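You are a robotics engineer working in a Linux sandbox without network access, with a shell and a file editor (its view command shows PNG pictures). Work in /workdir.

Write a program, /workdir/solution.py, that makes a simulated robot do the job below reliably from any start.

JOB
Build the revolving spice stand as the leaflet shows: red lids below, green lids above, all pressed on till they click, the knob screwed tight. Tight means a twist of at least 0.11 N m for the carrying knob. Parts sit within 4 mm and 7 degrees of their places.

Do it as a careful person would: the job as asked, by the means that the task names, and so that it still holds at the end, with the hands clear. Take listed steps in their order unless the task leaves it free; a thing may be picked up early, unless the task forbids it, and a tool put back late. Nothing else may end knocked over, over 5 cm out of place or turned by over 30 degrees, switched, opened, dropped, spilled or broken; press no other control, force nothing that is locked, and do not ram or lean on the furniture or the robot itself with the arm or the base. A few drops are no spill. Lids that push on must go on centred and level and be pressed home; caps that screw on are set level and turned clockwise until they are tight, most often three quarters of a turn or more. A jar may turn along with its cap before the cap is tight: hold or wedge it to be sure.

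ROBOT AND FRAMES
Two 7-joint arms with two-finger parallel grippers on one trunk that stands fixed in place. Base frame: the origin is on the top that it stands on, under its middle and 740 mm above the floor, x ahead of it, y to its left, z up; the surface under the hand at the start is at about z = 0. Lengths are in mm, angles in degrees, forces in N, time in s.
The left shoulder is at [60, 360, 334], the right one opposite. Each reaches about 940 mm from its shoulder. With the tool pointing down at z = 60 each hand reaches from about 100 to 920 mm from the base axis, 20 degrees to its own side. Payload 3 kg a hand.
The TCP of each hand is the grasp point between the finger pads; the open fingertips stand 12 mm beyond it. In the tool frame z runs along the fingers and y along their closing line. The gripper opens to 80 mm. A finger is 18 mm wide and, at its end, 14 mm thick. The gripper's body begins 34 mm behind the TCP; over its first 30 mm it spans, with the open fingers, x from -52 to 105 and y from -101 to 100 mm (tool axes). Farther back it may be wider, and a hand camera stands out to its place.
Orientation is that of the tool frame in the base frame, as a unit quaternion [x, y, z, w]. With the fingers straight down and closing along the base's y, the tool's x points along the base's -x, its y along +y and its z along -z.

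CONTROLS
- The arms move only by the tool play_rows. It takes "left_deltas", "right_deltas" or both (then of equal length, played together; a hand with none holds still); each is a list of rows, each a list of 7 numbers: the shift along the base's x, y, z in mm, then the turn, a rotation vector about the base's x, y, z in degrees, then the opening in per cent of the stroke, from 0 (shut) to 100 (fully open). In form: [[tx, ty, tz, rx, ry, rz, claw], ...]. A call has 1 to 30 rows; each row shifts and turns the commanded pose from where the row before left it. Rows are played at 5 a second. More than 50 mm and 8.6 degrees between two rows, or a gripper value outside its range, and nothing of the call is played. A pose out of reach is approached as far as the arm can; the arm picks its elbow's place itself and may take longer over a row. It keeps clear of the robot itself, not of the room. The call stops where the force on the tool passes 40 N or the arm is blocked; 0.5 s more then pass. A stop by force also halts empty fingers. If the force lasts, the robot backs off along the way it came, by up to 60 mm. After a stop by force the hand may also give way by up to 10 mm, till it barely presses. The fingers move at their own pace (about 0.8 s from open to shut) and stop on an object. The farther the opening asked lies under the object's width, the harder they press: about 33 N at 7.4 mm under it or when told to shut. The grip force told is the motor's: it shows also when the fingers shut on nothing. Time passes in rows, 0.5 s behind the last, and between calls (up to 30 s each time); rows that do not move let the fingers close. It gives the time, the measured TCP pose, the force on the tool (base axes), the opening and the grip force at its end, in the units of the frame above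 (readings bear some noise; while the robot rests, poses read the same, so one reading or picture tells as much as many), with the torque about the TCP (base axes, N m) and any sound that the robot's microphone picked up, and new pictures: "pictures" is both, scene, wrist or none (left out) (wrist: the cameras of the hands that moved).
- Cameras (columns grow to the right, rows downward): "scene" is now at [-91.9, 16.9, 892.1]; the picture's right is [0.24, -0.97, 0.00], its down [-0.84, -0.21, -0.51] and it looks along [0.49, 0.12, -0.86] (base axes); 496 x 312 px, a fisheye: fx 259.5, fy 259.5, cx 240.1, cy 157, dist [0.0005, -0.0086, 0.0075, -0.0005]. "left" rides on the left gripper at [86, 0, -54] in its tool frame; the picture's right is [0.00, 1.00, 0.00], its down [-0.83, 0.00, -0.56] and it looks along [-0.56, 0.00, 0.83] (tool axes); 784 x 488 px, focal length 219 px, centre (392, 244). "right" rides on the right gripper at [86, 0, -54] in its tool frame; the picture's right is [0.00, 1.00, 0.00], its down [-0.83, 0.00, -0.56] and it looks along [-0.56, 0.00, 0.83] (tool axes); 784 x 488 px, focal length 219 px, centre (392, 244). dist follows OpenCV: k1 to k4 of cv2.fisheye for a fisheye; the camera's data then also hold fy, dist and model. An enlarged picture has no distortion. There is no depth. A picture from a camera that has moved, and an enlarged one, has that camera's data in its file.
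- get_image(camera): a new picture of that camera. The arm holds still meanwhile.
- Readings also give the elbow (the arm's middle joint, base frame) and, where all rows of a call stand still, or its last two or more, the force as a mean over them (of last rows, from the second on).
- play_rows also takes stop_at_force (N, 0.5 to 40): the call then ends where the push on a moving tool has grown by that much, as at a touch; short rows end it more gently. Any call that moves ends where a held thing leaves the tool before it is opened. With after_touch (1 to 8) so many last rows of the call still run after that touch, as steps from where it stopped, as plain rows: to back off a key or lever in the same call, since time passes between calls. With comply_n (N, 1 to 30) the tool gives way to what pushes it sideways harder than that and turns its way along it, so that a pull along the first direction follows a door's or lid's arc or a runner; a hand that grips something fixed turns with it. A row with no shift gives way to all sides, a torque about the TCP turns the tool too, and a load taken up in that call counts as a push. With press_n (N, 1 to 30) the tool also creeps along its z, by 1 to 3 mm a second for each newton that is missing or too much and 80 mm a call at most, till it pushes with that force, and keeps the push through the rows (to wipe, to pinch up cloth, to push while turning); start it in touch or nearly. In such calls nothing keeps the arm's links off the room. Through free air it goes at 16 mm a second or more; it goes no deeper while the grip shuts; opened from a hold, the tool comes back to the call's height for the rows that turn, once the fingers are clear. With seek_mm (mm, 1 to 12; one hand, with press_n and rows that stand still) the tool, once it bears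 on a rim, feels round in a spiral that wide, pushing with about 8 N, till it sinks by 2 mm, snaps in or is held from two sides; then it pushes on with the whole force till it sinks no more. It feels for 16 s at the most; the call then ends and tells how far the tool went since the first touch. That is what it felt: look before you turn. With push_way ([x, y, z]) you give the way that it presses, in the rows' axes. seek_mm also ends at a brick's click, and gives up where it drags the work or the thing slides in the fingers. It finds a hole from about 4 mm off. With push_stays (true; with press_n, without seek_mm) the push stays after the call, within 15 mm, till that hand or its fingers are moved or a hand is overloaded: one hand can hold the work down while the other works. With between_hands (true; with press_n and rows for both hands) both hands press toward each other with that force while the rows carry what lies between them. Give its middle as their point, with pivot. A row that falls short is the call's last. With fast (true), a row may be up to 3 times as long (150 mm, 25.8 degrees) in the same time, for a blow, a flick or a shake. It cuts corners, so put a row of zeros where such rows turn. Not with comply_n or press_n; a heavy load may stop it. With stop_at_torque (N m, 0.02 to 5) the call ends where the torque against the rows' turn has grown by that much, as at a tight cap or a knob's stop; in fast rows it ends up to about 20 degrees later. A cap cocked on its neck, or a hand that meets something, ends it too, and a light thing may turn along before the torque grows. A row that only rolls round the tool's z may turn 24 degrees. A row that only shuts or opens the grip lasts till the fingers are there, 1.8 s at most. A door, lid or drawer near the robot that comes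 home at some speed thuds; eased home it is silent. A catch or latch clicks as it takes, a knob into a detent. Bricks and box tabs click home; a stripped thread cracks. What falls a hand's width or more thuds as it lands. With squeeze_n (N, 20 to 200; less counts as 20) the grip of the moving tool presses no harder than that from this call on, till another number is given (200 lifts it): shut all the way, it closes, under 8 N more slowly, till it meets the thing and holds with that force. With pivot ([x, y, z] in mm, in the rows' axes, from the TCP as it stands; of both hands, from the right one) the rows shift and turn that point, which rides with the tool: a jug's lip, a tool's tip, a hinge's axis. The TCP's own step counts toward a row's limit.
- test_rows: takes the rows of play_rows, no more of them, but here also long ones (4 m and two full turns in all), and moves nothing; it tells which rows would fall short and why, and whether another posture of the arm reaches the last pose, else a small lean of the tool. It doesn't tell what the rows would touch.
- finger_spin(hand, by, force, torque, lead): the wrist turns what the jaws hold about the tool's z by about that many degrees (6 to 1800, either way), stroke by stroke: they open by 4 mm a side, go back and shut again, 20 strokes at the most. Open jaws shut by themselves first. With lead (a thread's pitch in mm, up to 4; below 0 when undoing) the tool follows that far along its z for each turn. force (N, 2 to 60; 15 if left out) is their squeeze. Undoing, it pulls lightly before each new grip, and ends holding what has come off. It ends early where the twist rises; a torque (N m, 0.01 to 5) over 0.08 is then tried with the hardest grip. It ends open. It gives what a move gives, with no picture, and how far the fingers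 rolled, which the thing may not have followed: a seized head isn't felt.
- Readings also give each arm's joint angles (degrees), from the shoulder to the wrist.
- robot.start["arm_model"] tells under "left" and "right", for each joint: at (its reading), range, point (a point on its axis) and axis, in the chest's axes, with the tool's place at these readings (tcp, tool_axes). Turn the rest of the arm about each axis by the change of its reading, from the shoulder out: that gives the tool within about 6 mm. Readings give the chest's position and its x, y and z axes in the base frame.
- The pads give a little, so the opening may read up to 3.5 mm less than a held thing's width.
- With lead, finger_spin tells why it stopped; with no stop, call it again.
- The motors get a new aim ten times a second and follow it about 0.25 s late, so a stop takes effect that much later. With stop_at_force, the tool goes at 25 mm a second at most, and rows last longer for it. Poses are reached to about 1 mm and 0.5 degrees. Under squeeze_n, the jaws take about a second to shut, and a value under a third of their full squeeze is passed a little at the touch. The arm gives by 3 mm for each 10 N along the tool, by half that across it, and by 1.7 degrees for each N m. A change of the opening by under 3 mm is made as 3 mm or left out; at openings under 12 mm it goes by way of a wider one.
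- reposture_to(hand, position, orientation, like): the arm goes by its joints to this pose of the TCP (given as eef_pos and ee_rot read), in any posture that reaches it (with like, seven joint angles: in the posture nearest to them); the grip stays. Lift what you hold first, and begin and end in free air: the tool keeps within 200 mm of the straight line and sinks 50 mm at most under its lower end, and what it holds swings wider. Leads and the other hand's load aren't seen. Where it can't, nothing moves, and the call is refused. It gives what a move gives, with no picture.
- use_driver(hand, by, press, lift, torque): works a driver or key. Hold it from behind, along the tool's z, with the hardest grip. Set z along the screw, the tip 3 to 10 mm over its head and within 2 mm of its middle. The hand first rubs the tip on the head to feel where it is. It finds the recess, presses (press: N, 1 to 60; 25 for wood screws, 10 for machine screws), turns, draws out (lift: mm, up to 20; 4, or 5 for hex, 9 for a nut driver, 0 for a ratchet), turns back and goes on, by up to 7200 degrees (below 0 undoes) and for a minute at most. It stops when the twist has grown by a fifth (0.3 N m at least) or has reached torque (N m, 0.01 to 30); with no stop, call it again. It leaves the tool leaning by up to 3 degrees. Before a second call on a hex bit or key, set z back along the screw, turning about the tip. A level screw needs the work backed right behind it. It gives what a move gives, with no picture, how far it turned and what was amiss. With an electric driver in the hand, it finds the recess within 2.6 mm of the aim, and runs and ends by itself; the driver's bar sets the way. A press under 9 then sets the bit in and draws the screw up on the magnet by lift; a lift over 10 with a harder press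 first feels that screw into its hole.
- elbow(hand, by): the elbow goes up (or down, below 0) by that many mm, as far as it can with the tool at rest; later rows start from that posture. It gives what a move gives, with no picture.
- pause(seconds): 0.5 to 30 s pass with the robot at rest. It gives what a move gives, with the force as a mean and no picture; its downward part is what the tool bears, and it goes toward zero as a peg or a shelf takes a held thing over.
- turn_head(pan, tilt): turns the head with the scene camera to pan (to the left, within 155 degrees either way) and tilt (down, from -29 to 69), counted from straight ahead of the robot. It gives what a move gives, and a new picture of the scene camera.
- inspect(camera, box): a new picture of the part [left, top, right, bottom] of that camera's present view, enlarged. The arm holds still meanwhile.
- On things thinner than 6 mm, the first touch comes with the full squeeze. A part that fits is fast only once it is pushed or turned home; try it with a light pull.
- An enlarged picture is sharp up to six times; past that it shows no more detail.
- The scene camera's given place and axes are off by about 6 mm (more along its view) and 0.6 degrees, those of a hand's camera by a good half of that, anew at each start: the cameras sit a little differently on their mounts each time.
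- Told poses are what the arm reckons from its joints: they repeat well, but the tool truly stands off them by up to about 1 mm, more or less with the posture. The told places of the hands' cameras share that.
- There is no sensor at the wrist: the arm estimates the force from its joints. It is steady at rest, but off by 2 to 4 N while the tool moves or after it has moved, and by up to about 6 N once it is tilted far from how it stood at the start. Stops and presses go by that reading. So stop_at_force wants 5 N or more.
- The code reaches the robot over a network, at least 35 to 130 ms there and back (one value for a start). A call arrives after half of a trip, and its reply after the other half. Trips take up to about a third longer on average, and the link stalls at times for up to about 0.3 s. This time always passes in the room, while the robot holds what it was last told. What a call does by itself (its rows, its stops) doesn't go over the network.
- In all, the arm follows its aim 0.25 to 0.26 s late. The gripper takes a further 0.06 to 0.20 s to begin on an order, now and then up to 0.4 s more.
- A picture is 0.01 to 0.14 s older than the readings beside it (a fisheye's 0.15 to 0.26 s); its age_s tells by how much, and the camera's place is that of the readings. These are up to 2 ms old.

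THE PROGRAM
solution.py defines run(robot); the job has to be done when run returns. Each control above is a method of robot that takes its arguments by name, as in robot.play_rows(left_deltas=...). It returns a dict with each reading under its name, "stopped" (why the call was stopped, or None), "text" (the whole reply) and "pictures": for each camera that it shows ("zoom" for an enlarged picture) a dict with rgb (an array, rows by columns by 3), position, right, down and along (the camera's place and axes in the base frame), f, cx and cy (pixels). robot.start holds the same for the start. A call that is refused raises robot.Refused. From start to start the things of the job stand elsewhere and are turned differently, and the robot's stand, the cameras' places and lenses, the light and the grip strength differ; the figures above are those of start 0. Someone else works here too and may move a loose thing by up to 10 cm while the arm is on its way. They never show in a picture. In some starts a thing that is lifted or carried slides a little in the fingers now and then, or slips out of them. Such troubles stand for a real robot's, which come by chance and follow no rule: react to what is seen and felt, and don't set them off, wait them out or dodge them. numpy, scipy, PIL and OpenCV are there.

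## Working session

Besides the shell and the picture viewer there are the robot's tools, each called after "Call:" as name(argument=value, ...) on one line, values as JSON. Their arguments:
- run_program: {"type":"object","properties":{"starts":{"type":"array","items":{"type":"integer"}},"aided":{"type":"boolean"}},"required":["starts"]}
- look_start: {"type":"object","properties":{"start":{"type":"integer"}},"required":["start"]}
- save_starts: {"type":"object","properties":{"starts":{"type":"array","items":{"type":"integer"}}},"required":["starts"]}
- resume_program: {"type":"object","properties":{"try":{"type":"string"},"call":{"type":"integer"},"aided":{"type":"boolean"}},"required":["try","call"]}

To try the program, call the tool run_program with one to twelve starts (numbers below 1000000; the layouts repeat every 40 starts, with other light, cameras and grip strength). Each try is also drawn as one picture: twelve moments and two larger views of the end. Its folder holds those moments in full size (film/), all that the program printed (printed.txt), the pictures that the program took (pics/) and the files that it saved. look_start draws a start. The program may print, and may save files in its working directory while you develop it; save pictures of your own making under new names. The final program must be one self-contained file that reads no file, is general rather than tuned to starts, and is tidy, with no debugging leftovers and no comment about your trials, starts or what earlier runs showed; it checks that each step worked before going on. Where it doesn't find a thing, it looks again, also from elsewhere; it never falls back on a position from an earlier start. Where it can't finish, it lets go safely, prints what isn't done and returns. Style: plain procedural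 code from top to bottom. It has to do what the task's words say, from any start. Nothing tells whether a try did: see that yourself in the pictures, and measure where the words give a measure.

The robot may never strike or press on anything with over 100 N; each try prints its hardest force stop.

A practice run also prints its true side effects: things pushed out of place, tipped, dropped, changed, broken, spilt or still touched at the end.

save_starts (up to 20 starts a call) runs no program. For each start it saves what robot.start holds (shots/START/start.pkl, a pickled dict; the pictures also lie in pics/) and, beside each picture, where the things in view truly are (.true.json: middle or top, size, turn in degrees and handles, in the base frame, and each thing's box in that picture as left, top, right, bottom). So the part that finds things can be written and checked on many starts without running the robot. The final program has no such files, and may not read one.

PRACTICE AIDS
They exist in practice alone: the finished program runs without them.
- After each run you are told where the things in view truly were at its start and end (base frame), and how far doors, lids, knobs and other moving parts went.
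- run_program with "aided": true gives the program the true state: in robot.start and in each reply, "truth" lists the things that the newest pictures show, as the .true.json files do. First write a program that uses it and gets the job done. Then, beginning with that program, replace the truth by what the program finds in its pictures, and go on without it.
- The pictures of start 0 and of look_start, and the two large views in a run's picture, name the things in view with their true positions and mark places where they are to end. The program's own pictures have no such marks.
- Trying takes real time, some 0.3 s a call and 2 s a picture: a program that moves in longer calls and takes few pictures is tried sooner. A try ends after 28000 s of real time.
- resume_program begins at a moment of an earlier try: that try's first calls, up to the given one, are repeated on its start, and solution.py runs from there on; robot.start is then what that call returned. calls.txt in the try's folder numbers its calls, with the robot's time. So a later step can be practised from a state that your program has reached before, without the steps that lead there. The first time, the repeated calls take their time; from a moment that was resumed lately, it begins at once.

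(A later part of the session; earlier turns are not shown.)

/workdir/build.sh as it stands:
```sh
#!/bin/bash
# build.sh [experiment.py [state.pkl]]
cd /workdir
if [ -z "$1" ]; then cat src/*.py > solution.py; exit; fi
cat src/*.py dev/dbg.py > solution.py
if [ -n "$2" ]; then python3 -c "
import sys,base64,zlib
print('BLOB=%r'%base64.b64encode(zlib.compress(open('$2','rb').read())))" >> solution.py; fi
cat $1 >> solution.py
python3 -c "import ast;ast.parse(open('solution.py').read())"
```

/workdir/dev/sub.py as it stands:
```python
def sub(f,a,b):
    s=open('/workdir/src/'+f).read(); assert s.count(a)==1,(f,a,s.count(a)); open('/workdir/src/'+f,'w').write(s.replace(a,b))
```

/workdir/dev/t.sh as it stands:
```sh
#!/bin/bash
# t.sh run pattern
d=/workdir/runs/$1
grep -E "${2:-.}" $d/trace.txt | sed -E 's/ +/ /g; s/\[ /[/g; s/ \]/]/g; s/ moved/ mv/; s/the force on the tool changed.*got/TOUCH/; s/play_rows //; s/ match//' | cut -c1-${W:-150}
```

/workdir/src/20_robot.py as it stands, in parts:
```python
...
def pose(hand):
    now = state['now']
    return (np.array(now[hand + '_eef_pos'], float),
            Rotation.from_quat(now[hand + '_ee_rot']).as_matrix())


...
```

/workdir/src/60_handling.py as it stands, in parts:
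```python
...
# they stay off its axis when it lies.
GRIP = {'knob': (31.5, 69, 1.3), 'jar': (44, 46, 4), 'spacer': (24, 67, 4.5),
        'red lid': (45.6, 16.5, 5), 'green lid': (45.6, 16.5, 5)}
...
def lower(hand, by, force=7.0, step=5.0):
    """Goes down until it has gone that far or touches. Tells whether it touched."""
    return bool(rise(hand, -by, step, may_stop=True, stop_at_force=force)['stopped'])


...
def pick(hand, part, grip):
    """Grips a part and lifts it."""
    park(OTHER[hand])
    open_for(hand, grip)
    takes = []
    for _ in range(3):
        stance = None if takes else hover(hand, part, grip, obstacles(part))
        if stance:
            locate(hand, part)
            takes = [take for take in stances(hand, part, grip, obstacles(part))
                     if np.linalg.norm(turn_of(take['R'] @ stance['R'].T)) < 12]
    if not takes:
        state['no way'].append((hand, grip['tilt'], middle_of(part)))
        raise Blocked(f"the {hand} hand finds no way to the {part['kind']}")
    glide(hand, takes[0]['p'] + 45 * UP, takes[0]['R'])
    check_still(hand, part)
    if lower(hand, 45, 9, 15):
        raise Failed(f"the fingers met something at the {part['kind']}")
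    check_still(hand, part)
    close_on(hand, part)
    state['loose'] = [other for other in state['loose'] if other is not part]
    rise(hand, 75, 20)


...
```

Call:
run_program(starts=[7,8])

```text
start 7: the program crashed; ended at 835 s after 635 calls; force stops 0; side effects: none; picture: runs/035_start7/film.png
truly, at the start (base frame, mm): spice stand foot middle [397.0, 173.0, 81.0], turned -103.0 degrees; jar carousel middle [485.0, 360.0, 15.0], turned -90.0 degrees; spice jar middle [373.0, 534.0, 34.0], turned -59.0 degrees; spice jar middle [310.0, 636.0, 34.0], turned -63.0 degrees; spice jar middle [529.0, 647.0, 34.0], turned 74.0 degrees; jar carousel middle [520.0, -41.0, 15.0], turned -100.0 degrees; spice jar middle [69.0, 94.0, 34.0], turned -168.0 degrees; spice jar middle [158.0, -93.0, 34.0], turned 79.0 degrees; spice jar middle [551.0, 97.0, 34.0], turned -14.0 degrees; spice jar middle [499.0, -224.0, 34.0], turned -131.0 degrees; spacer tube middle [541.0, 188.0, 35.0], turned 65.0 degrees; jar lid middle [264.0, 189.0, 9.0], turned -43.0 degrees; jar lid middle [240.0, -51.0, 9.0], turned 25.0 degrees; jar lid middle [487.0, 530.0, 9.0], turned 26.0 degrees; jar lid middle [364.0, -32.0, 9.0], turned -13.0 degrees; jar lid middle [407.0, -316.0, 9.0], turned -118.0 degrees
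truly, at the end (base frame, mm): spice stand foot middle [397.0, 173.0, 81.0], turned -103.0 degrees; jar carousel middle [485.0, 360.0, 15.0], turned -90.0 degrees; spice jar middle [373.0, 534.0, 34.0], turned -59.0 degrees; spice jar middle [188.0, 460.0, 34.0], turned -167.0 degrees; spice jar middle [310.0, 636.0, 34.0], turned -63.0 degrees; spice jar middle [529.0, 647.0, 34.0], turned 74.0 degrees; jar carousel middle [520.0, -41.0, 15.0], turned -100.0 degrees; spice jar middle [69.0, 94.0, 34.0], turned -168.0 degrees; spice jar middle [158.0, -93.0, 34.0], turned 79.0 degrees; spice jar middle [319.0, -141.0, 22.0], turned 90.0 degrees; spice jar middle [499.0, -224.0, 34.0], turned -131.0 degrees; spacer tube middle [365.0, -261.0, 11.0], turned -90.0 degrees; jar lid middle [264.0, 189.0, 9.0], turned -43.0 degrees; jar lid middle [240.0, -51.0, 9.0], turned 25.0 degrees; jar lid middle [487.0, 530.0, 9.0], turned 26.0 degrees; jar lid middle [364.0, -32.0, 9.0], turned -13.0 degrees
Looking again: upset on purpose.
ODD [('spacer', 1, [289.0, -233.0, 12.0]), ('jar', 1, [340.0, -248.0, 22.0])] missing {}
ODD [('spacer', 1, [289.0, -233.0, 12.0]), ('jar', 1, [606.0, 123.0, 22.0])] missing {}
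ODD [('spacer', 1, [289.0, -233.0, 12.0]), ('jar', 1, [606.0, 123.0, 22.0])] missing {}
ODD [('spacer', 1, [289.0, -233.0, 12.0]), ('jar', 1, [606.0, 123.0, 22.0])] missing {}
Looking again: no spacer is in reach.
ODD [('spacer', 1, [290.0, -232.0, 12.0]), ('jar', 1, [607.0, 124.0, 22.0])] missing {}
ODD [('jar', 1, [607.0, 124.0, 22.0]), ('spacer', 1, [366.0, -261.0, 12.0])] missing {}
ODD [('spacer', 1, [366.0, -261.0, 12.0]), ('jar', 1, [318.0, -141.0, 22.0])] missing {}
Looking again: the fingers met something at the spacer.
ODD [('jar', 1, [319.0, -140.0, 22.0]), ('spacer', 1, [366.0, -260.0, 12.0])] missing {}
Traceback (most recent call last):
  File "solution.py", line 1474, in run
    build()
    ~~~~~^^
  File "solution.py", line 1463, in build
    add_part(open_places()[0])
    ~~~~~~~~^^^^^^^^^^^^^^^^^^
  File "solution.py", line 1586, in add_part
    if _st['n']>7: raise SystemError('too many')
                   ^^^^^^^^^^^^^^^^^^^^^^^^^^^^^
SystemError: too many

start 8: the program crashed; ended at 356 s after 321 calls; force stops 0; side effects: none; picture: runs/035_start8/film.png
truly, at the start (base frame, mm): spice stand foot middle [309.0, -16.0, 81.0], turned -177.0 degrees; jar carousel middle [497.0, 267.0, 15.0], turned -178.0 degrees; spice jar middle [362.0, 474.0, 34.0], turned -158.0 degrees; spice jar middle [538.0, 413.0, 34.0], turned 54.0 degrees; spice jar middle [272.0, 529.0, 34.0], turned -150.0 degrees; spice jar middle [420.0, 575.0, 34.0], turned 4.0 degrees; jar carousel middle [492.0, -133.0, 15.0], turned -90.0 degrees; spice jar middle [273.0, -166.0, 34.0], turned -65.0 degrees; spice jar middle [632.0, -139.0, 34.0], turned -145.0 degrees; spice jar middle [386.0, -398.0, 34.0], turned -166.0 degrees; spice jar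 middle [479.0, -390.0, 34.0], turned 125.0 degrees; spacer tube middle [116.0, -151.0, 35.0], turned 79.0 degrees; jar lid middle [481.0, 3.0, 9.0], turned -31.0 degrees; jar lid middle [128.0, -46.0, 9.0], turned -116.0 degrees; jar lid middle [346.0, 282.0, 9.0], turned -60.0 degrees; jar lid middle [241.0, -347.0, 9.0], turned 58.0 degrees
truly, at the end (base frame, mm): spice stand foot middle [309.0, -16.0, 81.0], turned -177.0 degrees; jar carousel middle [497.0, 267.0, 15.0], turned -178.0 degrees; spice jar middle [362.0, 474.0, 34.0], turned -158.0 degrees; spice jar middle [538.0, 413.0, 34.0], turned 54.0 degrees; spice jar middle [272.0, 529.0, 34.0], turned -150.0 degrees; spice jar middle [420.0, 575.0, 34.0], turned 4.0 degrees; jar carousel middle [492.0, -133.0, 15.0], turned -90.0 degrees; spice jar middle [318.0, -189.0, 34.0], turned 165.0 degrees; spice jar middle [632.0, -139.0, 34.0], turned -145.0 degrees; spice jar middle [386.0, -398.0, 34.0], turned -166.0 degrees; spice jar middle [479.0, -390.0, 34.0], turned 125.0 degrees; spacer tube middle [116.0, -151.0, 35.0], turned 79.0 degrees; jar lid middle [481.0, 3.0, 9.0], turned -31.0 degrees; jar lid middle [128.0, -46.0, 9.0], turned -116.0 degrees; jar lid middle [346.0, 282.0, 9.0], turned -60.0 degrees; jar lid middle [241.0, -347.0, 9.0], turned 58.0 degrees
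Looking again: the left hand lost its load.
ODD [('jar', 1, [601.0, -2.0, 23.0])] missing {}
ODD [('jar', 1, [606.0, 51.0, 22.0])] missing {}
ODD [] missing {}
Traceback (most recent call last):
  File "solution.py", line 1474, in run
    build()
    ~~~~~^^
  File "solution.py", line 1463, in build
    add_part(open_places()[0])
    ~~~~~~~~^^^^^^^^^^^^^^^^^^
  File "solution.py", line 1584, in add_part
    if not odd: raise SystemError('finished')
                ^^^^^^^^^^^^^^^^^^^^^^^^^^^^^
SystemError: finished
```

```bash
cd /workdir && W=200 dev/t.sh 035_start7 'PICK|FAILED|LOWER|TOUCH|stop_at|fit.*spacer' | tail -32
```

```text
[440 t=569] fit 118 spacer 0.74 p [272. -262.77 12.02] mv [25. -55.77 0.07] turn [0. -0. 59.87]
[440 t=569] fit 119 spacer 0.74 p [271.98 -262.76 12.08] mv [-0.02 0.01 0.05] turn [0. -0. -0.01]
[440 t=569] fit 120 spacer 0.74 p [307.13 -202.22 12.08] mv [35.13 60.55 0.06] turn [-0. -0. -180.]
[470 t=610] PICK spacer left [307.13 -202.22 12.08] tilt -86 cpu 92
[474 t=623] fit 141 spacer 0.72 p [306.63 -203.38 11.83] mv [-0.5 -1.16 -0.25] turn [0. -0. 0.05]
[476 t=624] fit 142 spacer 0.66 p [306.6 -203.35 11.7] mv [-0.02 0.03 -0.13] turn [0. -0. -0.01]
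[477 t=626] left {'stop_at_force': 9} p [277.3, -253.6, 16.7] F [1.1, -1.6, -0.9] T [0.08, 0.19, 0.08] open 39.7 | 
[478 t=626] fit 143 spacer 0.68 p [306.71 -203.73 11.31] mv [0.08 -0.35 -0.52] turn [0. -0. 0.03]
[484 t=634] fit 144 spacer 0.81 p [331.29 -262.2 86.5] mv [-0.62 -1.09 0.01] turn [0. 0.14 -0.28]
[486 t=637] left {'stop_at_force': 6} p [388.1, -260.6, 16.3] F [-0.1, -1.6, -1.6] T [0.08, -0.01, 0.03] open 21.6 | stopped in row 3 (left hand): TOUCH
[486 t=637] LOWER spacer by 14 (6,) rel [-65.41 -435.5 11.1] True lag 0.0
[488 t=640] PICK jar right [573.3 124.35 22.37] tilt 95.5 cpu 93
[498 t=657] right {'stop_at_force': 9} p [606.7, 124.3, 35.2] F [0.2, 0.1, 0.2] T [0.03, 0.12, -0.3] open 79.7 | 
[506 t=667] right {'stop_at_force': 6} p [319.2, -140.1, 35.2] F [0.8, -0.6, 0.1] T [-0.04, 0.23, -0.27] open 67.8 | stopped in row 3 (right hand): TOUCH
[506 t=667] LOWER jar by 14 (6,) rel [-111.07 -314.22 22.14] True lag 0.0
[508 t=669] PICK spacer right [331. -261. 11.95] tilt -45 cpu 95
[512 t=675] fit 150 spacer 0.73 p [328.69 -260.01 11.71] mv [-2.31 0.99 -0.24] turn [-0. 0. 0.11]
[514 t=676] fit 151 spacer 0.72 p [328.68 -259.92 11.35] mv [-0.01 0.09 -0.36] turn [-0. 0. 0.]
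[515 t=679] right {'stop_at_force': 9} p [386.4, -260.7, 21.7] F [-1.0, 1.7, 1.5] T [-0.17, -0.02, 0.13] open 39.7 | stopped in row 3 (right hand): TOUCH
[515 t=679] FAILED the fingers met something at the spacer
[626 t=820] fit 182 spacer 0.27 p [525.1 658.85 -0.] mv [-2.9 -19.15 -0.] turn [0. -0. 0.01]
[626 t=820] fit 183 spacer 0.01 p [533.62 680.42 11.95] mv [40.62 2.42 0.] turn [-0. -0. -70.81]
[626 t=820] fit 184 spacer 0.01 p [536.15 668.99 11.95] mv [2.53 -11.42 0.] turn [-0. -0. 7.9]
[626 t=820] fit 185 spacer 0.01 p [570.36 607.87 11.95] mv [36.74 -72.55 0.] turn [0. 0. -169.83]
[630 t=824] fit 186 spacer 0.20 p [305.94 646.58 -0.] mv [-3.06 -19.42 -0.] turn [0. -0. 0.]
[630 t=824] fit 187 spacer 0.01 p [368.8 629.28 11.95] mv [94.8 -36.72 0.] turn [0. -0. 164.63]
[630 t=824] fit 188 spacer 0.01 p [371.92 616.43 11.95] mv [3.12 -12.85 -0.] turn [0. 0. -7.53]
[630 t=824] fit 189 spacer 0.01 p [307.86 642.62 11.95] mv [-60.93 13.35 0.] turn [-0. 0. 169.88]
[635 t=835] fit 190 spacer 0.22 p [342.43 -260.98 -0.] mv [-14.57 0.02 -0.] turn [0. -0. -0.]
[635 t=835] fit 191 spacer 0.76 p [400.77 -260.29 11.96] mv [78.77 0.71 0.01] turn [-0. -0. -179.69]
[635 t=835] fit 192 spacer 0.76 p [400.77 -260.29 11.97] mv [-0. -0. 0.01] turn [-0. 0. -0.]
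[635 t=835] fit 193 spacer 0.55 p [332.5 -260.65 12.09] mv [-68.27 -0.36 0.13] turn [-0. -0. 179.99]
```

```bash
cd /workdir && python3 - <<'EOF'
import sys; sys.path.insert(0,'dev')
from sub import sub
sub('60_handling.py',"'spacer': (24, 67, 4.5)","'spacer': (24, 67, 6.5)")
sub('60_handling.py',"    if lower(hand, 45, 9, 15):\n","    if lower(hand, 45, 9, 15) and pose(hand)[0][2] > takes[0]['p'][2] + 7:\n")
EOF
./build.sh dev/none.py; cat dev/sum.py
```

```text
#!/usr/bin/env python3
"""sum.py 'run glob': troubles in short"""
import sys,glob,re
for d in sorted(sum([glob.glob('/workdir/runs/'+a) for a in sys.argv[1:]],[])):
    L=[re.sub(r' +',' ',l.strip()).replace('[ ','[').replace(' ]',']') for l in open(d+'/trace.txt')]
    print('==',d.split('/')[-1],'built',sum('BUILT' in l for l in L)); last=None; out=[]; truth=None; after=False
    for l in L:
        n=re.match(r'\[(\d+)',l); n=n[1] if n else '?'
        if 'PICK' in l: last=l.split('PICK ')[1].split(' cpu')[0]
        if 'TRUTH' in l: truth=l.split('unmatched ')[1].split(' d ')[0]
        if 'FAILED' in l:
            m=l.split('FAILED ')[1].replace('the ','').replace(' hand lost its load',' LOST')
            out.append('%s %s%s'%(n,m,' <'+last+'>' if 'purpose' not in m and last else '')); after=True; last=None
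        if ' survey ' in l and after:
            out[-1]+=' | truth %s | n %s'%(truth,l.split(' n ')[1]); after=False; truth=None
    prev=None
    for o in out:
        key=re.sub(r'[-\d.]+','',o.split('|')[0])
        if key!=prev or 'LOST' in o: print('  ',o[:230])
        prev=key
```

Call:
run_program(starts=[0,1,3,6,7,8,9,10,11,12], aided=true)

```text
start 0: the program ran to its end; ended at 1252 s after 879 calls; force stops 0; side effects: none; picture: runs/036_start0/film.png
truly, at the start (base frame, mm): spice stand foot middle [355.0, 66.0, 81.0], turned -66.0 degrees; jar carousel middle [489.0, 263.0, 15.0], turned -88.0 degrees; spice jar middle [515.0, 131.0, 34.0], turned 132.0 degrees; spice jar middle [495.0, 471.0, 34.0], turned -15.0 degrees; spice jar middle [347.0, 480.0, 34.0], turned -37.0 degrees; spice jar middle [542.0, 401.0, 34.0], turned -83.0 degrees; jar carousel middle [642.0, -35.0, 15.0], turned -114.0 degrees; spice jar middle [383.0, -358.0, 34.0], turned 92.0 degrees; spice jar middle [408.0, -486.0, 34.0], turned 41.0 degrees; spice jar middle [453.0, -314.0, 34.0], turned -92.0 degrees; spice jar middle [232.0, -266.0, 34.0], turned -19.0 degrees; spacer tube middle [390.0, 408.0, 35.0], turned 180.0 degrees; jar lid middle [308.0, -102.0, 9.0], turned -1.0 degrees; jar lid middle [211.0, -16.0, 9.0], turned -125.0 degrees; jar lid middle [237.0, 455.0, 9.0], turned -36.0 degrees; jar lid middle [477.0, -88.0, 9.0], turned -137.0 degrees
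truly, at the end (base frame, mm): spice stand foot middle [355.0, 66.0, 81.0], turned -66.0 degrees; jar carousel middle [355.0, 67.0, 135.0], turned -75.0 degrees; spice jar middle [383.0, 113.0, 158.0], turned -78.0 degrees; spice jar middle [329.0, 21.0, 158.0], turned -68.0 degrees; spice jar middle [327.0, 20.0, 58.0], turned -142.0 degrees; jar carousel middle [354.0, 67.0, 35.0], turned -75.0 degrees; spice jar middle [401.0, 39.0, 158.0], turned 135.0 degrees; spice jar middle [309.0, 93.0, 158.0], turned 160.0 degrees; spice jar middle [307.0, 94.0, 58.0], turned 43.0 degrees; spice jar middle [400.0, 39.0, 58.0], turned -126.0 degrees; jar lid middle [327.0, 20.0, 91.0], turned 43.0 degrees; jar lid middle [400.0, 39.0, 91.0], turned 163.0 degrees; jar lid middle [401.0, 39.0, 191.0], turned -47.0 degrees; jar lid middle [383.0, 113.0, 191.0], turned 51.0 degrees; jar lid middle [309.0, 93.0, 191.0], turned -146.0 degrees; jar lid middle [329.0, 21.0, 191.0], turned 134.0 degrees
Looking again: the left hand lost its load.
Looking again: the right hand lost its load.
The stand is built and its knob is tight.

start 1: the program ran to its end; ended at 1316 s after 1009 calls; force stops 0; side effects: none; picture: runs/036_start1/film.png
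truly, at the start (base frame, mm): spice stand foot middle [383.0, -38.0, 81.0], turned -88.0 degrees; jar carousel middle [466.0, 173.0, 15.0], turned -163.0 degrees; spice jar middle [455.0, 478.0, 34.0], turned -141.0 degrees; spice jar middle [487.0, 375.0, 34.0], turned 30.0 degrees; spice jar middle [219.0, 269.0, 34.0], turned -89.0 degrees; spice jar middle [190.0, 342.0, 34.0], turned -80.0 degrees; jar carousel middle [490.0, -215.0, 15.0], turned -90.0 degrees; spice jar middle [380.0, -352.0, 34.0], turned 7.0 degrees; spice jar middle [356.0, -163.0, 34.0], turned 64.0 degrees; spice jar middle [595.0, -357.0, 34.0], turned 48.0 degrees; spacer tube middle [502.0, -22.0, 35.0], turned -154.0 degrees; jar lid middle [323.0, -254.0, 9.0], turned -174.0 degrees; jar lid middle [607.0, -59.0, 9.0], turned -162.0 degrees; jar lid middle [354.0, 371.0, 9.0], turned 11.0 degrees; jar lid middle [286.0, 134.0, 9.0], turned -146.0 degrees; jar lid middle [305.0, -437.0, 9.0], turned -73.0 degrees
truly, at the end (base frame, mm): spice stand foot middle [383.0, -38.0, 81.0], turned -88.0 degrees; jar carousel middle [383.0, -38.0, 135.0], turned -145.0 degrees; spice jar middle [393.0, 15.0, 158.0], turned 160.0 degrees; spice jar middle [436.0, -47.0, 158.0], turned 32.0 degrees; spice jar middle [371.0, -91.0, 58.0], turned -118.0 degrees; spice jar middle [374.0, -90.0, 158.0], turned 30.0 degrees; jar carousel middle [383.0, -38.0, 35.0], turned -58.0 degrees; spice jar middle [331.0, -28.0, 158.0], turned -85.0 degrees; spice jar middle [395.0, 14.0, 58.0], turned 48.0 degrees; spice jar middle [331.0, -26.0, 58.0], turned -26.0 degrees; spice jar middle [435.0, -50.0, 58.0], turned 2.0 degrees; jar lid middle [331.0, -26.0, 91.0], turned 127.0 degrees; jar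 lid middle [371.0, -91.0, 91.0], turned -52.0 degrees; jar lid middle [374.0, -90.0, 191.0], turned 21.0 degrees; jar lid middle [393.0, 15.0, 191.0], turned 177.0 degrees; jar lid middle [331.0, -28.0, 191.0], turned -79.0 degrees
Looking again: the knob has slid in the fingers.
Looking again: no knob is in reach.
Looking again: no knob is in reach.
Looking again: no knob is to be seen.
Looking again: no knob is in reach.
Looking again: no knob is to be seen.
Looking again: no knob is to be seen.
Looking again: no knob is to be seen.
Not done: knob.

start 3: the program ran to its end; ended at 1041 s after 774 calls; force stops 0; side effects: spice lid4 is still touched; picture: runs/036_start3/film.png
truly, at the start (base frame, mm): spice stand foot middle [348.0, 84.0, 81.0], turned -89.0 degrees; jar carousel middle [485.0, 260.0, 15.0], turned -90.0 degrees; spice jar middle [402.0, 433.0, 34.0], turned -11.0 degrees; spice jar middle [537.0, 392.0, 34.0], turned 14.0 degrees; spice jar middle [486.0, 465.0, 34.0], turned 154.0 degrees; jar carousel middle [613.0, -6.0, 15.0], turned -98.0 degrees; spice jar middle [339.0, -34.0, 34.0], turned 133.0 degrees; spice jar middle [582.0, -296.0, 34.0], turned -110.0 degrees; spice jar middle [460.0, -122.0, 34.0], turned -33.0 degrees; spice jar middle [122.0, -175.0, 34.0], turned -36.0 degrees; jar lid middle [234.0, 215.0, 9.0], turned -151.0 degrees; jar lid middle [259.0, -201.0, 9.0], turned 50.0 degrees; jar lid middle [470.0, 571.0, 9.0], turned -113.0 degrees; jar lid middle [272.0, -294.0, 9.0], turned -158.0 degrees; jar lid middle [171.0, 29.0, 9.0], turned 75.0 degrees; jar lid middle [232.0, 349.0, 9.0], turned -163.0 degrees
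truly, at the end (base frame, mm): spice stand foot middle [348.0, 84.0, 81.0], turned -89.0 degrees; jar carousel middle [347.0, 84.0, 135.0], turned -71.0 degrees; spice jar middle [395.0, 60.0, 158.0], turned -42.0 degrees; spice jar middle [322.0, 37.0, 58.0], turned -43.0 degrees; spice jar middle [299.0, 108.0, 158.0], turned 9.0 degrees; spice jar middle [394.0, 60.0, 58.0], turned 49.0 degrees; jar carousel middle [347.0, 84.0, 35.0], turned -73.0 degrees; spice jar middle [324.0, 35.0, 158.0], turned -19.0 degrees; spice jar middle [372.0, 132.0, 158.0], turned 26.0 degrees; jar lid middle [322.0, 37.0, 91.0], turned 81.0 degrees; jar lid middle [394.0, 60.0, 91.0], turned 99.0 degrees; jar lid middle [171.0, 30.0, 96.0], turned 75.0 degrees; jar lid middle [232.0, 349.0, 9.0], turned -163.0 degrees; jar lid middle [396.0, 60.0, 191.0], turned 117.0 degrees; jar lid middle [312.0, 216.0, 9.0], turned 149.0 degrees; carrying knob middle [183.0, -57.0, 15.0], turned -143.0 degrees
Looking again: the right hand lost its load.
Looking again: the left hand lost its load.
Looking again: the left hand finds no place to put its load down.
Looking again: the left hand finds no place to put its load down.
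Looking again: the left hand finds no place to put its load down.
Looking again: the left hand finds no place to put its load down.
Looking again: the left hand finds no place to put its load down.
Looking again: the left hand finds no place to put its load down.
Looking again: the left hand finds no place to put its load down.
Looking again: the left hand finds no place to put its load down.
The hands are not clear: the left hand finds no place to put its load down.
Not done: green lid, green lid, green lid, knob.

start 6: the program ran to its end; ended at 1248 s after 927 calls; force stops 0; side effects: none; picture: runs/036_start6/film.png
truly, at the start (base frame, mm): spice stand foot middle [409.0, -221.0, 81.0], turned -98.0 degrees; jar carousel middle [477.0, 94.0, 15.0], turned -94.0 degrees; spice jar middle [217.0, 284.0, 34.0], turned -163.0 degrees; spice jar middle [519.0, 388.0, 34.0], turned -18.0 degrees; spice jar middle [328.0, 130.0, 34.0], turned 40.0 degrees; spice jar middle [493.0, -79.0, 34.0], turned -11.0 degrees; jar carousel middle [666.0, -238.0, 15.0], turned -81.0 degrees; spice jar middle [419.0, -347.0, 34.0], turned 70.0 degrees; spice jar middle [317.0, -387.0, 34.0], turned -5.0 degrees; spice jar middle [315.0, -580.0, 34.0], turned 62.0 degrees; spice jar middle [414.0, -543.0, 34.0], turned 163.0 degrees; spacer tube middle [252.0, -334.0, 35.0], turned -118.0 degrees; jar lid middle [307.0, 36.0, 9.0], turned -4.0 degrees; jar lid middle [146.0, -43.0, 9.0], turned -164.0 degrees; jar lid middle [412.0, 368.0, 9.0], turned -54.0 degrees; jar lid middle [269.0, -228.0, 9.0], turned 136.0 degrees
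truly, at the end (base frame, mm): spice stand foot middle [409.0, -221.0, 81.0], turned -98.0 degrees; jar carousel middle [409.0, -220.0, 135.0], turned -146.0 degrees; spice jar middle [357.0, -209.0, 158.0], turned -174.0 degrees; spice jar middle [356.0, -207.0, 58.0], turned -137.0 degrees; spice jar middle [421.0, -168.0, 58.0], turned 22.0 degrees; jar carousel middle [408.0, -220.0, 35.0], turned 31.0 degrees; spice jar middle [399.0, -272.0, 158.0], turned 28.0 degrees; spice jar middle [419.0, -167.0, 158.0], turned 88.0 degrees; spice jar middle [462.0, -229.0, 158.0], turned 5.0 degrees; jar lid middle [421.0, -168.0, 91.0], turned -61.0 degrees; jar lid middle [356.0, -207.0, 91.0], turned -173.0 degrees; jar lid middle [357.0, -209.0, 191.0], turned 110.0 degrees; jar lid middle [399.0, -272.0, 191.0], turned 84.0 degrees; jar lid middle [419.0, -167.0, 191.0], turned -164.0 degrees; jar lid middle [462.0, -229.0, 191.0], turned 110.0 degrees; carrying knob middle [388.0, -86.0, 15.0], turned 49.0 degrees
Looking again: no knob is in reach.
Looking again: no knob is in reach.
Looking again: no knob is in reach.
Looking again: no knob is in reach.
Looking again: no knob is in reach.
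Looking again: no knob is in reach.
Looking again: no knob is in reach.
Looking again: no knob is in reach.
Not done: knob.

start 7: the program ran to its end; ended at 1423 s after 1094 calls; force stops 0; side effects: none; picture: runs/036_start7/film.png
truly, at the start (base frame, mm): spice stand foot middle [397.0, 173.0, 81.0], turned -103.0 degrees; jar carousel middle [485.0, 360.0, 15.0], turned -90.0 degrees; spice jar middle [373.0, 534.0, 34.0], turned -59.0 degrees; spice jar middle [310.0, 636.0, 34.0], turned -63.0 degrees; spice jar middle [529.0, 647.0, 34.0], turned 74.0 degrees; jar carousel middle [520.0, -41.0, 15.0], turned -100.0 degrees; spice jar middle [69.0, 94.0, 34.0], turned -168.0 degrees; spice jar middle [158.0, -93.0, 34.0], turned 79.0 degrees; spice jar middle [551.0, 97.0, 34.0], turned -14.0 degrees; spice jar middle [499.0, -224.0, 34.0], turned -131.0 degrees; spacer tube middle [541.0, 188.0, 35.0], turned 65.0 degrees; jar lid middle [264.0, 189.0, 9.0], turned -43.0 degrees; jar lid middle [240.0, -51.0, 9.0], turned 25.0 degrees; jar lid middle [487.0, 530.0, 9.0], turned 26.0 degrees; jar lid middle [364.0, -32.0, 9.0], turned -13.0 degrees; jar lid middle [407.0, -316.0, 9.0], turned -118.0 degrees
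truly, at the end (base frame, mm): spice stand foot middle [446.0, 154.0, 81.0], turned -107.0 degrees; jar carousel middle [445.0, 154.0, 135.0], turned -160.0 degrees; spice jar middle [418.0, 109.0, 58.0], turned -132.0 degrees; spice jar middle [469.0, 201.0, 158.0], turned 15.0 degrees; spice jar middle [422.0, 105.0, 158.0], turned 119.0 degrees; spice jar middle [493.0, 131.0, 158.0], turned -13.0 degrees; jar carousel middle [445.0, 155.0, 35.0], turned -75.0 degrees; spice jar middle [397.0, 177.0, 158.0], turned -150.0 degrees; spice jar middle [491.0, 128.0, 58.0], turned 47.0 degrees; spice jar middle [398.0, 181.0, 58.0], turned 31.0 degrees; jar lid middle [418.0, 109.0, 91.0], turned 42.0 degrees; jar lid middle [493.0, 131.0, 191.0], turned -55.0 degrees; jar lid middle [185.0, 341.0, 9.0], turned -14.0 degrees; jar lid middle [422.0, 105.0, 191.0], turned -71.0 degrees; jar lid middle [469.0, 201.0, 191.0], turned 154.0 degrees; carrying knob middle [157.0, 85.0, 15.0], turned -54.0 degrees
Looking again: the stand is not where it was.
Planning anew: the right hand finds no way to the green lid.
Looking again: no green lid is in reach.
Looking again: no green lid is in reach.
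Looking again: no green lid is in reach.
Looking again: no green lid is in reach.
Looking again: no green lid is in reach.
Looking again: no green lid is in reach.
Looking again: no green lid is in reach.
Looking again: no green lid is in reach.
Not done: green lid, knob.

start 8: the program ran to its end; ended at 1512 s after 1167 calls; force stops 0; side effects: none; picture: runs/036_start8/film.png
truly, at the start (base frame, mm): spice stand foot middle [309.0, -16.0, 81.0], turned -177.0 degrees; jar carousel middle [497.0, 267.0, 15.0], turned -178.0 degrees; spice jar middle [362.0, 474.0, 34.0], turned -158.0 degrees; spice jar middle [538.0, 413.0, 34.0], turned 54.0 degrees; spice jar middle [272.0, 529.0, 34.0], turned -150.0 degrees; spice jar middle [420.0, 575.0, 34.0], turned 4.0 degrees; jar carousel middle [492.0, -133.0, 15.0], turned -90.0 degrees; spice jar middle [273.0, -166.0, 34.0], turned -65.0 degrees; spice jar middle [632.0, -139.0, 34.0], turned -145.0 degrees; spice jar middle [386.0, -398.0, 34.0], turned -166.0 degrees; spice jar middle [479.0, -390.0, 34.0], turned 125.0 degrees; spacer tube middle [116.0, -151.0, 35.0], turned 79.0 degrees; jar lid middle [481.0, 3.0, 9.0], turned -31.0 degrees; jar lid middle [128.0, -46.0, 9.0], turned -116.0 degrees; jar lid middle [346.0, 282.0, 9.0], turned -60.0 degrees; jar lid middle [241.0, -347.0, 9.0], turned 58.0 degrees
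truly, at the end (base frame, mm): spice stand foot middle [309.0, -16.0, 81.0], turned -177.0 degrees; jar carousel middle [310.0, -16.0, 135.0], turned 176.0 degrees; spice jar middle [351.0, 19.0, 158.0], turned 117.0 degrees; spice jar middle [344.0, -56.0, 158.0], turned 20.0 degrees; spice jar middle [276.0, 25.0, 158.0], turned -8.0 degrees; spice jar middle [268.0, -51.0, 158.0], turned -40.0 degrees; jar carousel middle [309.0, -16.0, 35.0], turned 169.0 degrees; spice jar middle [339.0, -60.0, 58.0], turned 27.0 degrees; spice jar middle [264.0, -47.0, 58.0], turned -171.0 degrees; spice jar middle [280.0, 28.0, 58.0], turned -132.0 degrees; jar lid middle [264.0, -47.0, 91.0], turned -86.0 degrees; jar lid middle [339.0, -60.0, 91.0], turned 168.0 degrees; jar lid middle [276.0, 25.0, 191.0], turned 160.0 degrees; jar lid middle [268.0, -51.0, 191.0], turned 13.0 degrees; jar lid middle [344.0, -56.0, 191.0], turned 126.0 degrees; jar lid middle [351.0, 19.0, 191.0], turned -152.0 degrees
Looking again: the left hand lost its load.
Looking again: the left hand lost its load.
Looking again: the left hand lost its load.
Planning anew: the left hand finds no way to the knob.
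Looking again: no knob is in reach.
Looking again: no knob is in reach.
Looking again: no knob is in reach.
Looking again: no knob is in reach.
Looking again: no knob is in reach.
Looking again: no knob is in reach.
Looking again: no knob is in reach.
Looking again: no knob is in reach.
Not done: knob.

start 9: the program ran to its end; ended at 724 s after 508 calls; force stops 0; side effects: spice jar7 is still touched; picture: runs/036_start9/film.png
truly, at the start (base frame, mm): spice stand foot middle [370.0, -114.0, 81.0], turned -106.0 degrees; jar carousel middle [486.0, 92.0, 15.0], turned -92.0 degrees; spice jar middle [466.0, 397.0, 34.0], turned 85.0 degrees; spice jar middle [361.0, 363.0, 34.0], turned 57.0 degrees; spice jar middle [237.0, 199.0, 34.0], turned 54.0 degrees; spice jar middle [340.0, 196.0, 34.0], turned 141.0 degrees; jar carousel middle [676.0, -222.0, 15.0], turned -77.0 degrees; spice jar middle [480.0, -377.0, 34.0], turned 148.0 degrees; spice jar middle [652.0, -433.0, 34.0], turned 30.0 degrees; spice jar middle [540.0, -452.0, 34.0], turned 30.0 degrees; spice jar middle [209.0, -388.0, 34.0], turned 94.0 degrees; spacer tube middle [90.0, -151.0, 35.0], turned 78.0 degrees; jar lid middle [539.0, -52.0, 9.0], turned -19.0 degrees; jar lid middle [529.0, -130.0, 9.0], turned 115.0 degrees; jar lid middle [203.0, -4.0, 9.0], turned 110.0 degrees; jar lid middle [279.0, -373.0, 9.0], turned -111.0 degrees
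truly, at the end (base frame, mm): spice stand foot middle [370.0, -114.0, 81.0], turned -106.0 degrees; jar carousel middle [370.0, -115.0, 35.0], turned 46.0 degrees; spice jar middle [316.0, -115.0, 58.0], turned -33.0 degrees; spice jar middle [369.0, -60.0, 158.0], turned 27.0 degrees; spice jar middle [425.0, -114.0, 158.0], turned -36.0 degrees; spice jar middle [369.0, -62.0, 58.0], turned -115.0 degrees; jar carousel middle [370.0, -115.0, 135.0], turned -44.0 degrees; spice jar middle [316.0, -114.0, 158.0], turned 135.0 degrees; spice jar middle [424.0, -113.0, 58.0], turned -14.0 degrees; spice jar middle [372.0, -168.0, 58.0], turned -31.0 degrees; spice jar middle [210.0, -388.0, 109.0], turned 93.0 degrees; spacer tube middle [371.0, -114.0, 85.0], turned -83.0 degrees; jar lid middle [316.0, -115.0, 91.0], turned -62.0 degrees; jar lid middle [372.0, -168.0, 91.0], turned 117.0 degrees; jar lid middle [424.0, -113.0, 91.0], turned 22.0 degrees; jar lid middle [369.0, -62.0, 91.0], turned -21.0 degrees
Looking again: the left hand finds no place to put its load down.
Looking again: the left hand finds no place to put its load down.
Looking again: the left hand finds no place to put its load down.
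Looking again: the left hand finds no place to put its load down.
Looking again: the left hand finds no place to put its load down.
Looking again: the left hand finds no place to put its load down.
Looking again: the left hand finds no place to put its load down.
Looking again: the left hand finds no place to put its load down.
The hands are not clear: the left hand finds no place to put its load down.
Not done: jar, green lid, green lid, green lid, green lid, knob.

start 10: the program ran to its end; ended at 1377 s after 1022 calls; force stops 0; side effects: none; picture: runs/036_start10/film.png
truly, at the start (base frame, mm): spice stand foot middle [376.0, -143.0, 81.0], turned -169.0 degrees; jar carousel middle [411.0, 58.0, 15.0], turned -88.0 degrees; spice jar middle [285.0, 188.0, 34.0], turned -156.0 degrees; spice jar middle [337.0, 312.0, 34.0], turned 74.0 degrees; spice jar middle [549.0, 271.0, 34.0], turned -72.0 degrees; spice jar middle [359.0, 207.0, 34.0], turned -56.0 degrees; jar carousel middle [657.0, -234.0, 15.0], turned -6.0 degrees; spice jar middle [509.0, -488.0, 34.0], turned 151.0 degrees; spice jar middle [351.0, -476.0, 34.0], turned 38.0 degrees; spice jar middle [542.0, -395.0, 34.0], turned -106.0 degrees; spice jar middle [511.0, -591.0, 34.0], turned 180.0 degrees; spacer tube middle [188.0, -193.0, 35.0], turned 147.0 degrees; jar lid middle [213.0, 304.0, 9.0], turned 174.0 degrees; jar lid middle [275.0, -4.0, 9.0], turned -132.0 degrees; jar lid middle [157.0, -128.0, 9.0], turned -104.0 degrees; jar lid middle [354.0, -562.0, 9.0], turned 143.0 degrees
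truly, at the end (base frame, mm): spice stand foot middle [376.0, -143.0, 81.0], turned -169.0 degrees; jar carousel middle [376.0, -143.0, 35.0], turned -105.0 degrees; spice jar middle [349.0, -97.0, 58.0], turned -68.0 degrees; spice jar middle [423.0, -116.0, 158.0], turned 16.0 degrees; spice jar middle [403.0, -190.0, 58.0], turned -128.0 degrees; spice jar middle [330.0, -171.0, 58.0], turned 156.0 degrees; jar carousel middle [376.0, -143.0, 135.0], turned -15.0 degrees; spice jar middle [350.0, -97.0, 158.0], turned -138.0 degrees; spice jar middle [403.0, -189.0, 158.0], turned -9.0 degrees; spice jar middle [330.0, -169.0, 158.0], turned 149.0 degrees; jar lid middle [403.0, -190.0, 91.0], turned -113.0 degrees; jar lid middle [349.0, -97.0, 91.0], turned -16.0 degrees; jar lid middle [330.0, -169.0, 191.0], turned 100.0 degrees; jar lid middle [350.0, -97.0, 191.0], turned -151.0 degrees; jar lid middle [241.0, -366.0, 9.0], turned 169.0 degrees; jar lid middle [423.0, -116.0, 191.0], turned -132.0 degrees
Looking again: the jar is not where it was.
Looking again: no green lid is in reach.
Looking again: no green lid is in reach.
Looking again: no green lid is in reach.
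Looking again: no green lid is in reach.
Looking again: no green lid is in reach.
Looking again: no green lid is in reach.
Looking again: no green lid is in reach.
Looking again: no green lid is in reach.
Not done: green lid, knob.

start 11: the program ran to its end; ended at 1517 s after 1126 calls; force stops 0; side effects: none; picture: runs/036_start11/film.png
truly, at the start (base frame, mm): spice stand foot middle [386.0, -35.0, 81.0], turned -83.0 degrees; jar carousel middle [436.0, 173.0, 15.0], turned -102.0 degrees; spice jar middle [530.0, -120.0, 34.0], turned 155.0 degrees; spice jar middle [337.0, 418.0, 34.0], turned -70.0 degrees; spice jar middle [528.0, 443.0, 34.0], turned -101.0 degrees; spice jar middle [513.0, 350.0, 34.0], turned 175.0 degrees; jar carousel middle [510.0, -261.0, 15.0], turned -95.0 degrees; spice jar middle [268.0, -509.0, 34.0], turned -39.0 degrees; spice jar middle [363.0, -473.0, 34.0], turned -16.0 degrees; spice jar middle [583.0, -550.0, 34.0], turned -28.0 degrees; spice jar middle [669.0, -375.0, 34.0], turned -27.0 degrees; spacer tube middle [541.0, 34.0, 35.0], turned -133.0 degrees; jar lid middle [217.0, 85.0, 9.0], turned -122.0 degrees; jar lid middle [201.0, -80.0, 9.0], turned 18.0 degrees; jar lid middle [249.0, 162.0, 9.0], turned -70.0 degrees; jar lid middle [227.0, -192.0, 9.0], turned -123.0 degrees
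truly, at the end (base frame, mm): spice stand foot middle [386.0, -35.0, 81.0], turned -83.0 degrees; jar carousel middle [386.0, -35.0, 35.0], turned 36.0 degrees; spice jar middle [393.0, 19.0, 58.0], turned 102.0 degrees; spice jar middle [376.0, -88.0, 158.0], turned -64.0 degrees; spice jar middle [332.0, -28.0, 58.0], turned 139.0 degrees; spice jar middle [378.0, -88.0, 58.0], turned 153.0 degrees; jar carousel middle [386.0, -34.0, 135.0], turned -54.0 degrees; spice jar middle [439.0, -44.0, 158.0], turned -19.0 degrees; spice jar middle [332.0, -27.0, 158.0], turned -11.0 degrees; spice jar middle [394.0, 18.0, 158.0], turned 98.0 degrees; spice jar middle [439.0, -45.0, 58.0], turned 41.0 degrees; jar lid middle [378.0, -88.0, 91.0], turned -72.0 degrees; jar lid middle [332.0, -27.0, 191.0], turned -2.0 degrees; jar lid middle [73.0, 218.0, 9.0], turned 41.0 degrees; jar lid middle [394.0, 18.0, 191.0], turned -46.0 degrees; jar lid middle [376.0, -88.0, 191.0], turned -32.0 degrees
Looking again: the left hand lost its load.
Looking again: the jar is not where it was.
Looking again: no green lid is in reach.
Looking again: no green lid is in reach.
Looking again: no green lid is in reach.
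Looking again: no green lid is in reach.
Looking again: no green lid is in reach.
Looking again: no green lid is in reach.
Looking again: no green lid is in reach.
Looking again: no green lid is in reach.
Not done: green lid, knob.

start 12: the program ran to its end; ended at 1190 s after 1020 calls; force stops 0; side effects: none; picture: runs/036_start12/film.png
truly, at the start (base frame, mm): spice stand foot middle [335.0, -25.0, 81.0], turned -99.0 degrees; jar carousel middle [438.0, 165.0, 15.0], turned -98.0 degrees; spice jar middle [374.0, 355.0, 34.0], turned 112.0 degrees; spice jar middle [282.0, 333.0, 34.0], turned 128.0 degrees; spice jar middle [217.0, 141.0, 34.0], turned -84.0 degrees; spice jar middle [191.0, 260.0, 34.0], turned -174.0 degrees; jar carousel middle [430.0, -224.0, 15.0], turned -84.0 degrees; spice jar middle [328.0, -529.0, 34.0], turned -139.0 degrees; spice jar middle [434.0, -481.0, 34.0], turned 11.0 degrees; spice jar middle [447.0, -372.0, 34.0], turned 170.0 degrees; spice jar middle [238.0, -363.0, 34.0], turned 170.0 degrees; spacer tube middle [469.0, -49.0, 35.0], turned 111.0 degrees; jar lid middle [112.0, 131.0, 9.0], turned 139.0 degrees; jar lid middle [188.0, -282.0, 9.0], turned -75.0 degrees; jar lid middle [137.0, -129.0, 9.0], turned 12.0 degrees; jar lid middle [552.0, -62.0, 9.0], turned -86.0 degrees
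truly, at the end (base frame, mm): spice stand foot middle [335.0, -25.0, 81.0], turned -99.0 degrees; jar carousel middle [334.0, -25.0, 135.0], turned -87.0 degrees; spice jar middle [298.0, -65.0, 58.0], turned 161.0 degrees; spice jar middle [371.0, 15.0, 158.0], turned -154.0 degrees; spice jar middle [374.0, -63.0, 58.0], turned 140.0 degrees; spice jar middle [373.0, -60.0, 158.0], turned 155.0 degrees; jar carousel middle [335.0, -26.0, 35.0], turned -179.0 degrees; spice jar middle [295.0, 11.0, 158.0], turned 13.0 degrees; spice jar middle [296.0, 11.0, 58.0], turned -159.0 degrees; spice jar middle [298.0, -64.0, 158.0], turned 37.0 degrees; jar lid middle [374.0, -63.0, 91.0], turned -62.0 degrees; jar lid middle [298.0, -65.0, 91.0], turned 141.0 degrees; jar lid middle [295.0, 11.0, 191.0], turned 135.0 degrees; jar lid middle [299.0, -64.0, 191.0], turned -32.0 degrees; jar lid middle [373.0, -60.0, 191.0], turned -61.0 degrees; jar lid middle [371.0, 15.0, 191.0], turned -51.0 degrees
Looking again: the jar is not where it was.
Looking again: the knob has slid in the fingers.
Looking again: no knob is to be seen.
Looking again: no knob is to be seen.
Looking again: no knob is to be seen.
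Looking again: no knob is to be seen.
Looking again: no knob is to be seen.
Looking again: no knob is to be seen.
Looking again: no knob is to be seen.
Not done: knob.
```

```bash
cd /workdir && python3 dev/sum.py '036_*' | cut -c1-210 | head -70
```

```text
== 036_start0 built 20
   362 left LOST <red lid left [236.37 454.46 -0.16] tilt 45> | truth jar lid [270. -123. 9.] tilt 0 | n 21 kno 296 212L 0.61
   563 right LOST <jar right [510.97 -69.49 0.18] tilt 0> | truth spice jar [613. -63. 22.] tilt 90 | n 21 kno 297 211L 0.66; jar 579 -66L 0.90
== 036_start1 built 19
   671 knob has slid in fingers <knob left [486. 123. 0.] tilt 0> | truth spice jar [485. 124. 34.] tilt 0 | n 21 kno 475 681L 0.39
   734 no knob is in reach | truth None | n 21 kno 477 681L 0.41
   827 no knob is to be seen | truth None | n 21 kno 478 680L 0.38
   872 no knob is in reach | truth None | n 20
   923 no knob is to be seen | truth None | n 20
   1006 no knob is to be seen
== 036_start10 built 18
   228 jar is not where it was <jar right [509. -488.23 0.36] tilt 0> | truth spice jar [482. -392. 34.] tilt 0 | n 21 kno 364 -368L 0.63
   690 no green lid is in reach <green lid right [462. -298.96 -0.22] tilt 15> | truth None | n 21 kno 364 -369L 0.52
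   739 no green lid is in reach | truth None | n 21 kno 364 -367L 0.46
   1019 no green lid is in reach
== 036_start11 built 18
   258 left LOST <jar left [529.73 -121.18 0.15] tilt -15> | truth spice jar [530. -119. 34.] tilt 0 | n 21 kno 265 -327L 0.68
   365 jar is not where it was <jar left [529.53 -120.56 0.15] tilt -15> | truth spice jar [608. -113. 34.] tilt 0 | n 21 kno 265 -327L 0.56
   789 no green lid is in reach <green lid right [316.76 347.1 -0.19] tilt 0> | truth None | n 21 kno 265 -326L 0.65
   838 no green lid is in reach | truth None | n 21 kno 264 -328L 0.61
   1123 no green lid is in reach
== 036_start12 built 19
   432 jar is not where it was <jar right [190.63 259.59 0.25] tilt 0> | truth spice jar [147. 231. 34.] tilt 0 | n 21 kno 80 44L 0.63
   724 knob has slid in fingers <knob left [438. 147. 0.] tilt 0> | truth None | n 20
   779 no knob is to be seen | truth None | n 20
   1017 no knob is to be seen
== 036_start3 built 16
   234 right LOST <jar right [337.9 -33.1 0.18] tilt 0> | truth spice jar [397. -107. 22.] tilt 90 | n 21 kno 151 -79L 0.63; spa 192 422 0.57; jar 430 -100L 0.96
   559 left LOST <jar left [401.27 433.4 0.16] tilt 0> | truth spice jar [404. 434. 34.] tilt 0 | n 21 kno 151 -81L 0.62; jar 430 -102L 0.92; jar 199 545 0.68
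   766 left hand finds no place to put its load down <green lid left [170.48 27.88 -0.16] tilt 0>
   767 left hand finds no place to put its load down
== 036_start6 built 19
   616 no knob is in reach <green lid left [116.8 41.55 -0.46] tilt 0> | truth spacer tube [293. 4. 35.] tilt 0 | n 21 kno 412 -56L 0.45
   659 no knob is in reach | truth None | n 21 kno 411 -56L 0.47
   924 no knob is in reach
== 036_start7 built 18
   178 stand is not where it was <carousel right [520.98 -39.61 0.07] tilt 0> | truth jar carousel [510. -46. 15.] tilt 0 | n 21 kno 181 54L 0.48; jar 69 94 0.67
   765 right hand finds no way to green lid <green lid right [185.48 341.53 -0.1] tilt 45>
   808 no green lid is in reach <green lid right [366. -21. 0.] tilt 0> | truth spice jar [366. -21. 34.] tilt 0 | n 21 kno 180 56L 0.53
   850 no green lid is in reach | truth None | n 21 kno 179 55L 0.62
   1091 no green lid is in reach
== 036_start8 built 19
   456 left LOST <jar left [419.33 573.71 0.19] tilt 0> | truth spice jar [411. 645. 22.] tilt 90 | n 21 kno 169 76L 0.49; jar 415 609L 0.95
   558 left LOST <jar left [272.62 526.96 0.22] tilt 15> | truth spice jar [273. 528. 34.] tilt 0 | n 21 kno 169 75L 0.49; jar 415 609L 0.96
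   634 left LOST <jar left [273.04 525.91 0.23] tilt 15> | truth spice jar [275. 531. 34.] tilt 0 | n 21 kno 169 76L 0.42; jar 414 609L 0.93
   865 left hand finds no way to knob <knob left [169.48 76.12 11.5] tilt -86>
   865 no knob is in reach | truth spice jar [511. 4. 34.] tilt 0 | n 21 kno 169 75L 0.46
   1164 no knob is in reach
== 036_start9 built 14
   500 left hand finds no place to put its load down <jar left [206.23 -387.77 0.13] tilt 45>
   501 left hand finds no place to put its load down
```

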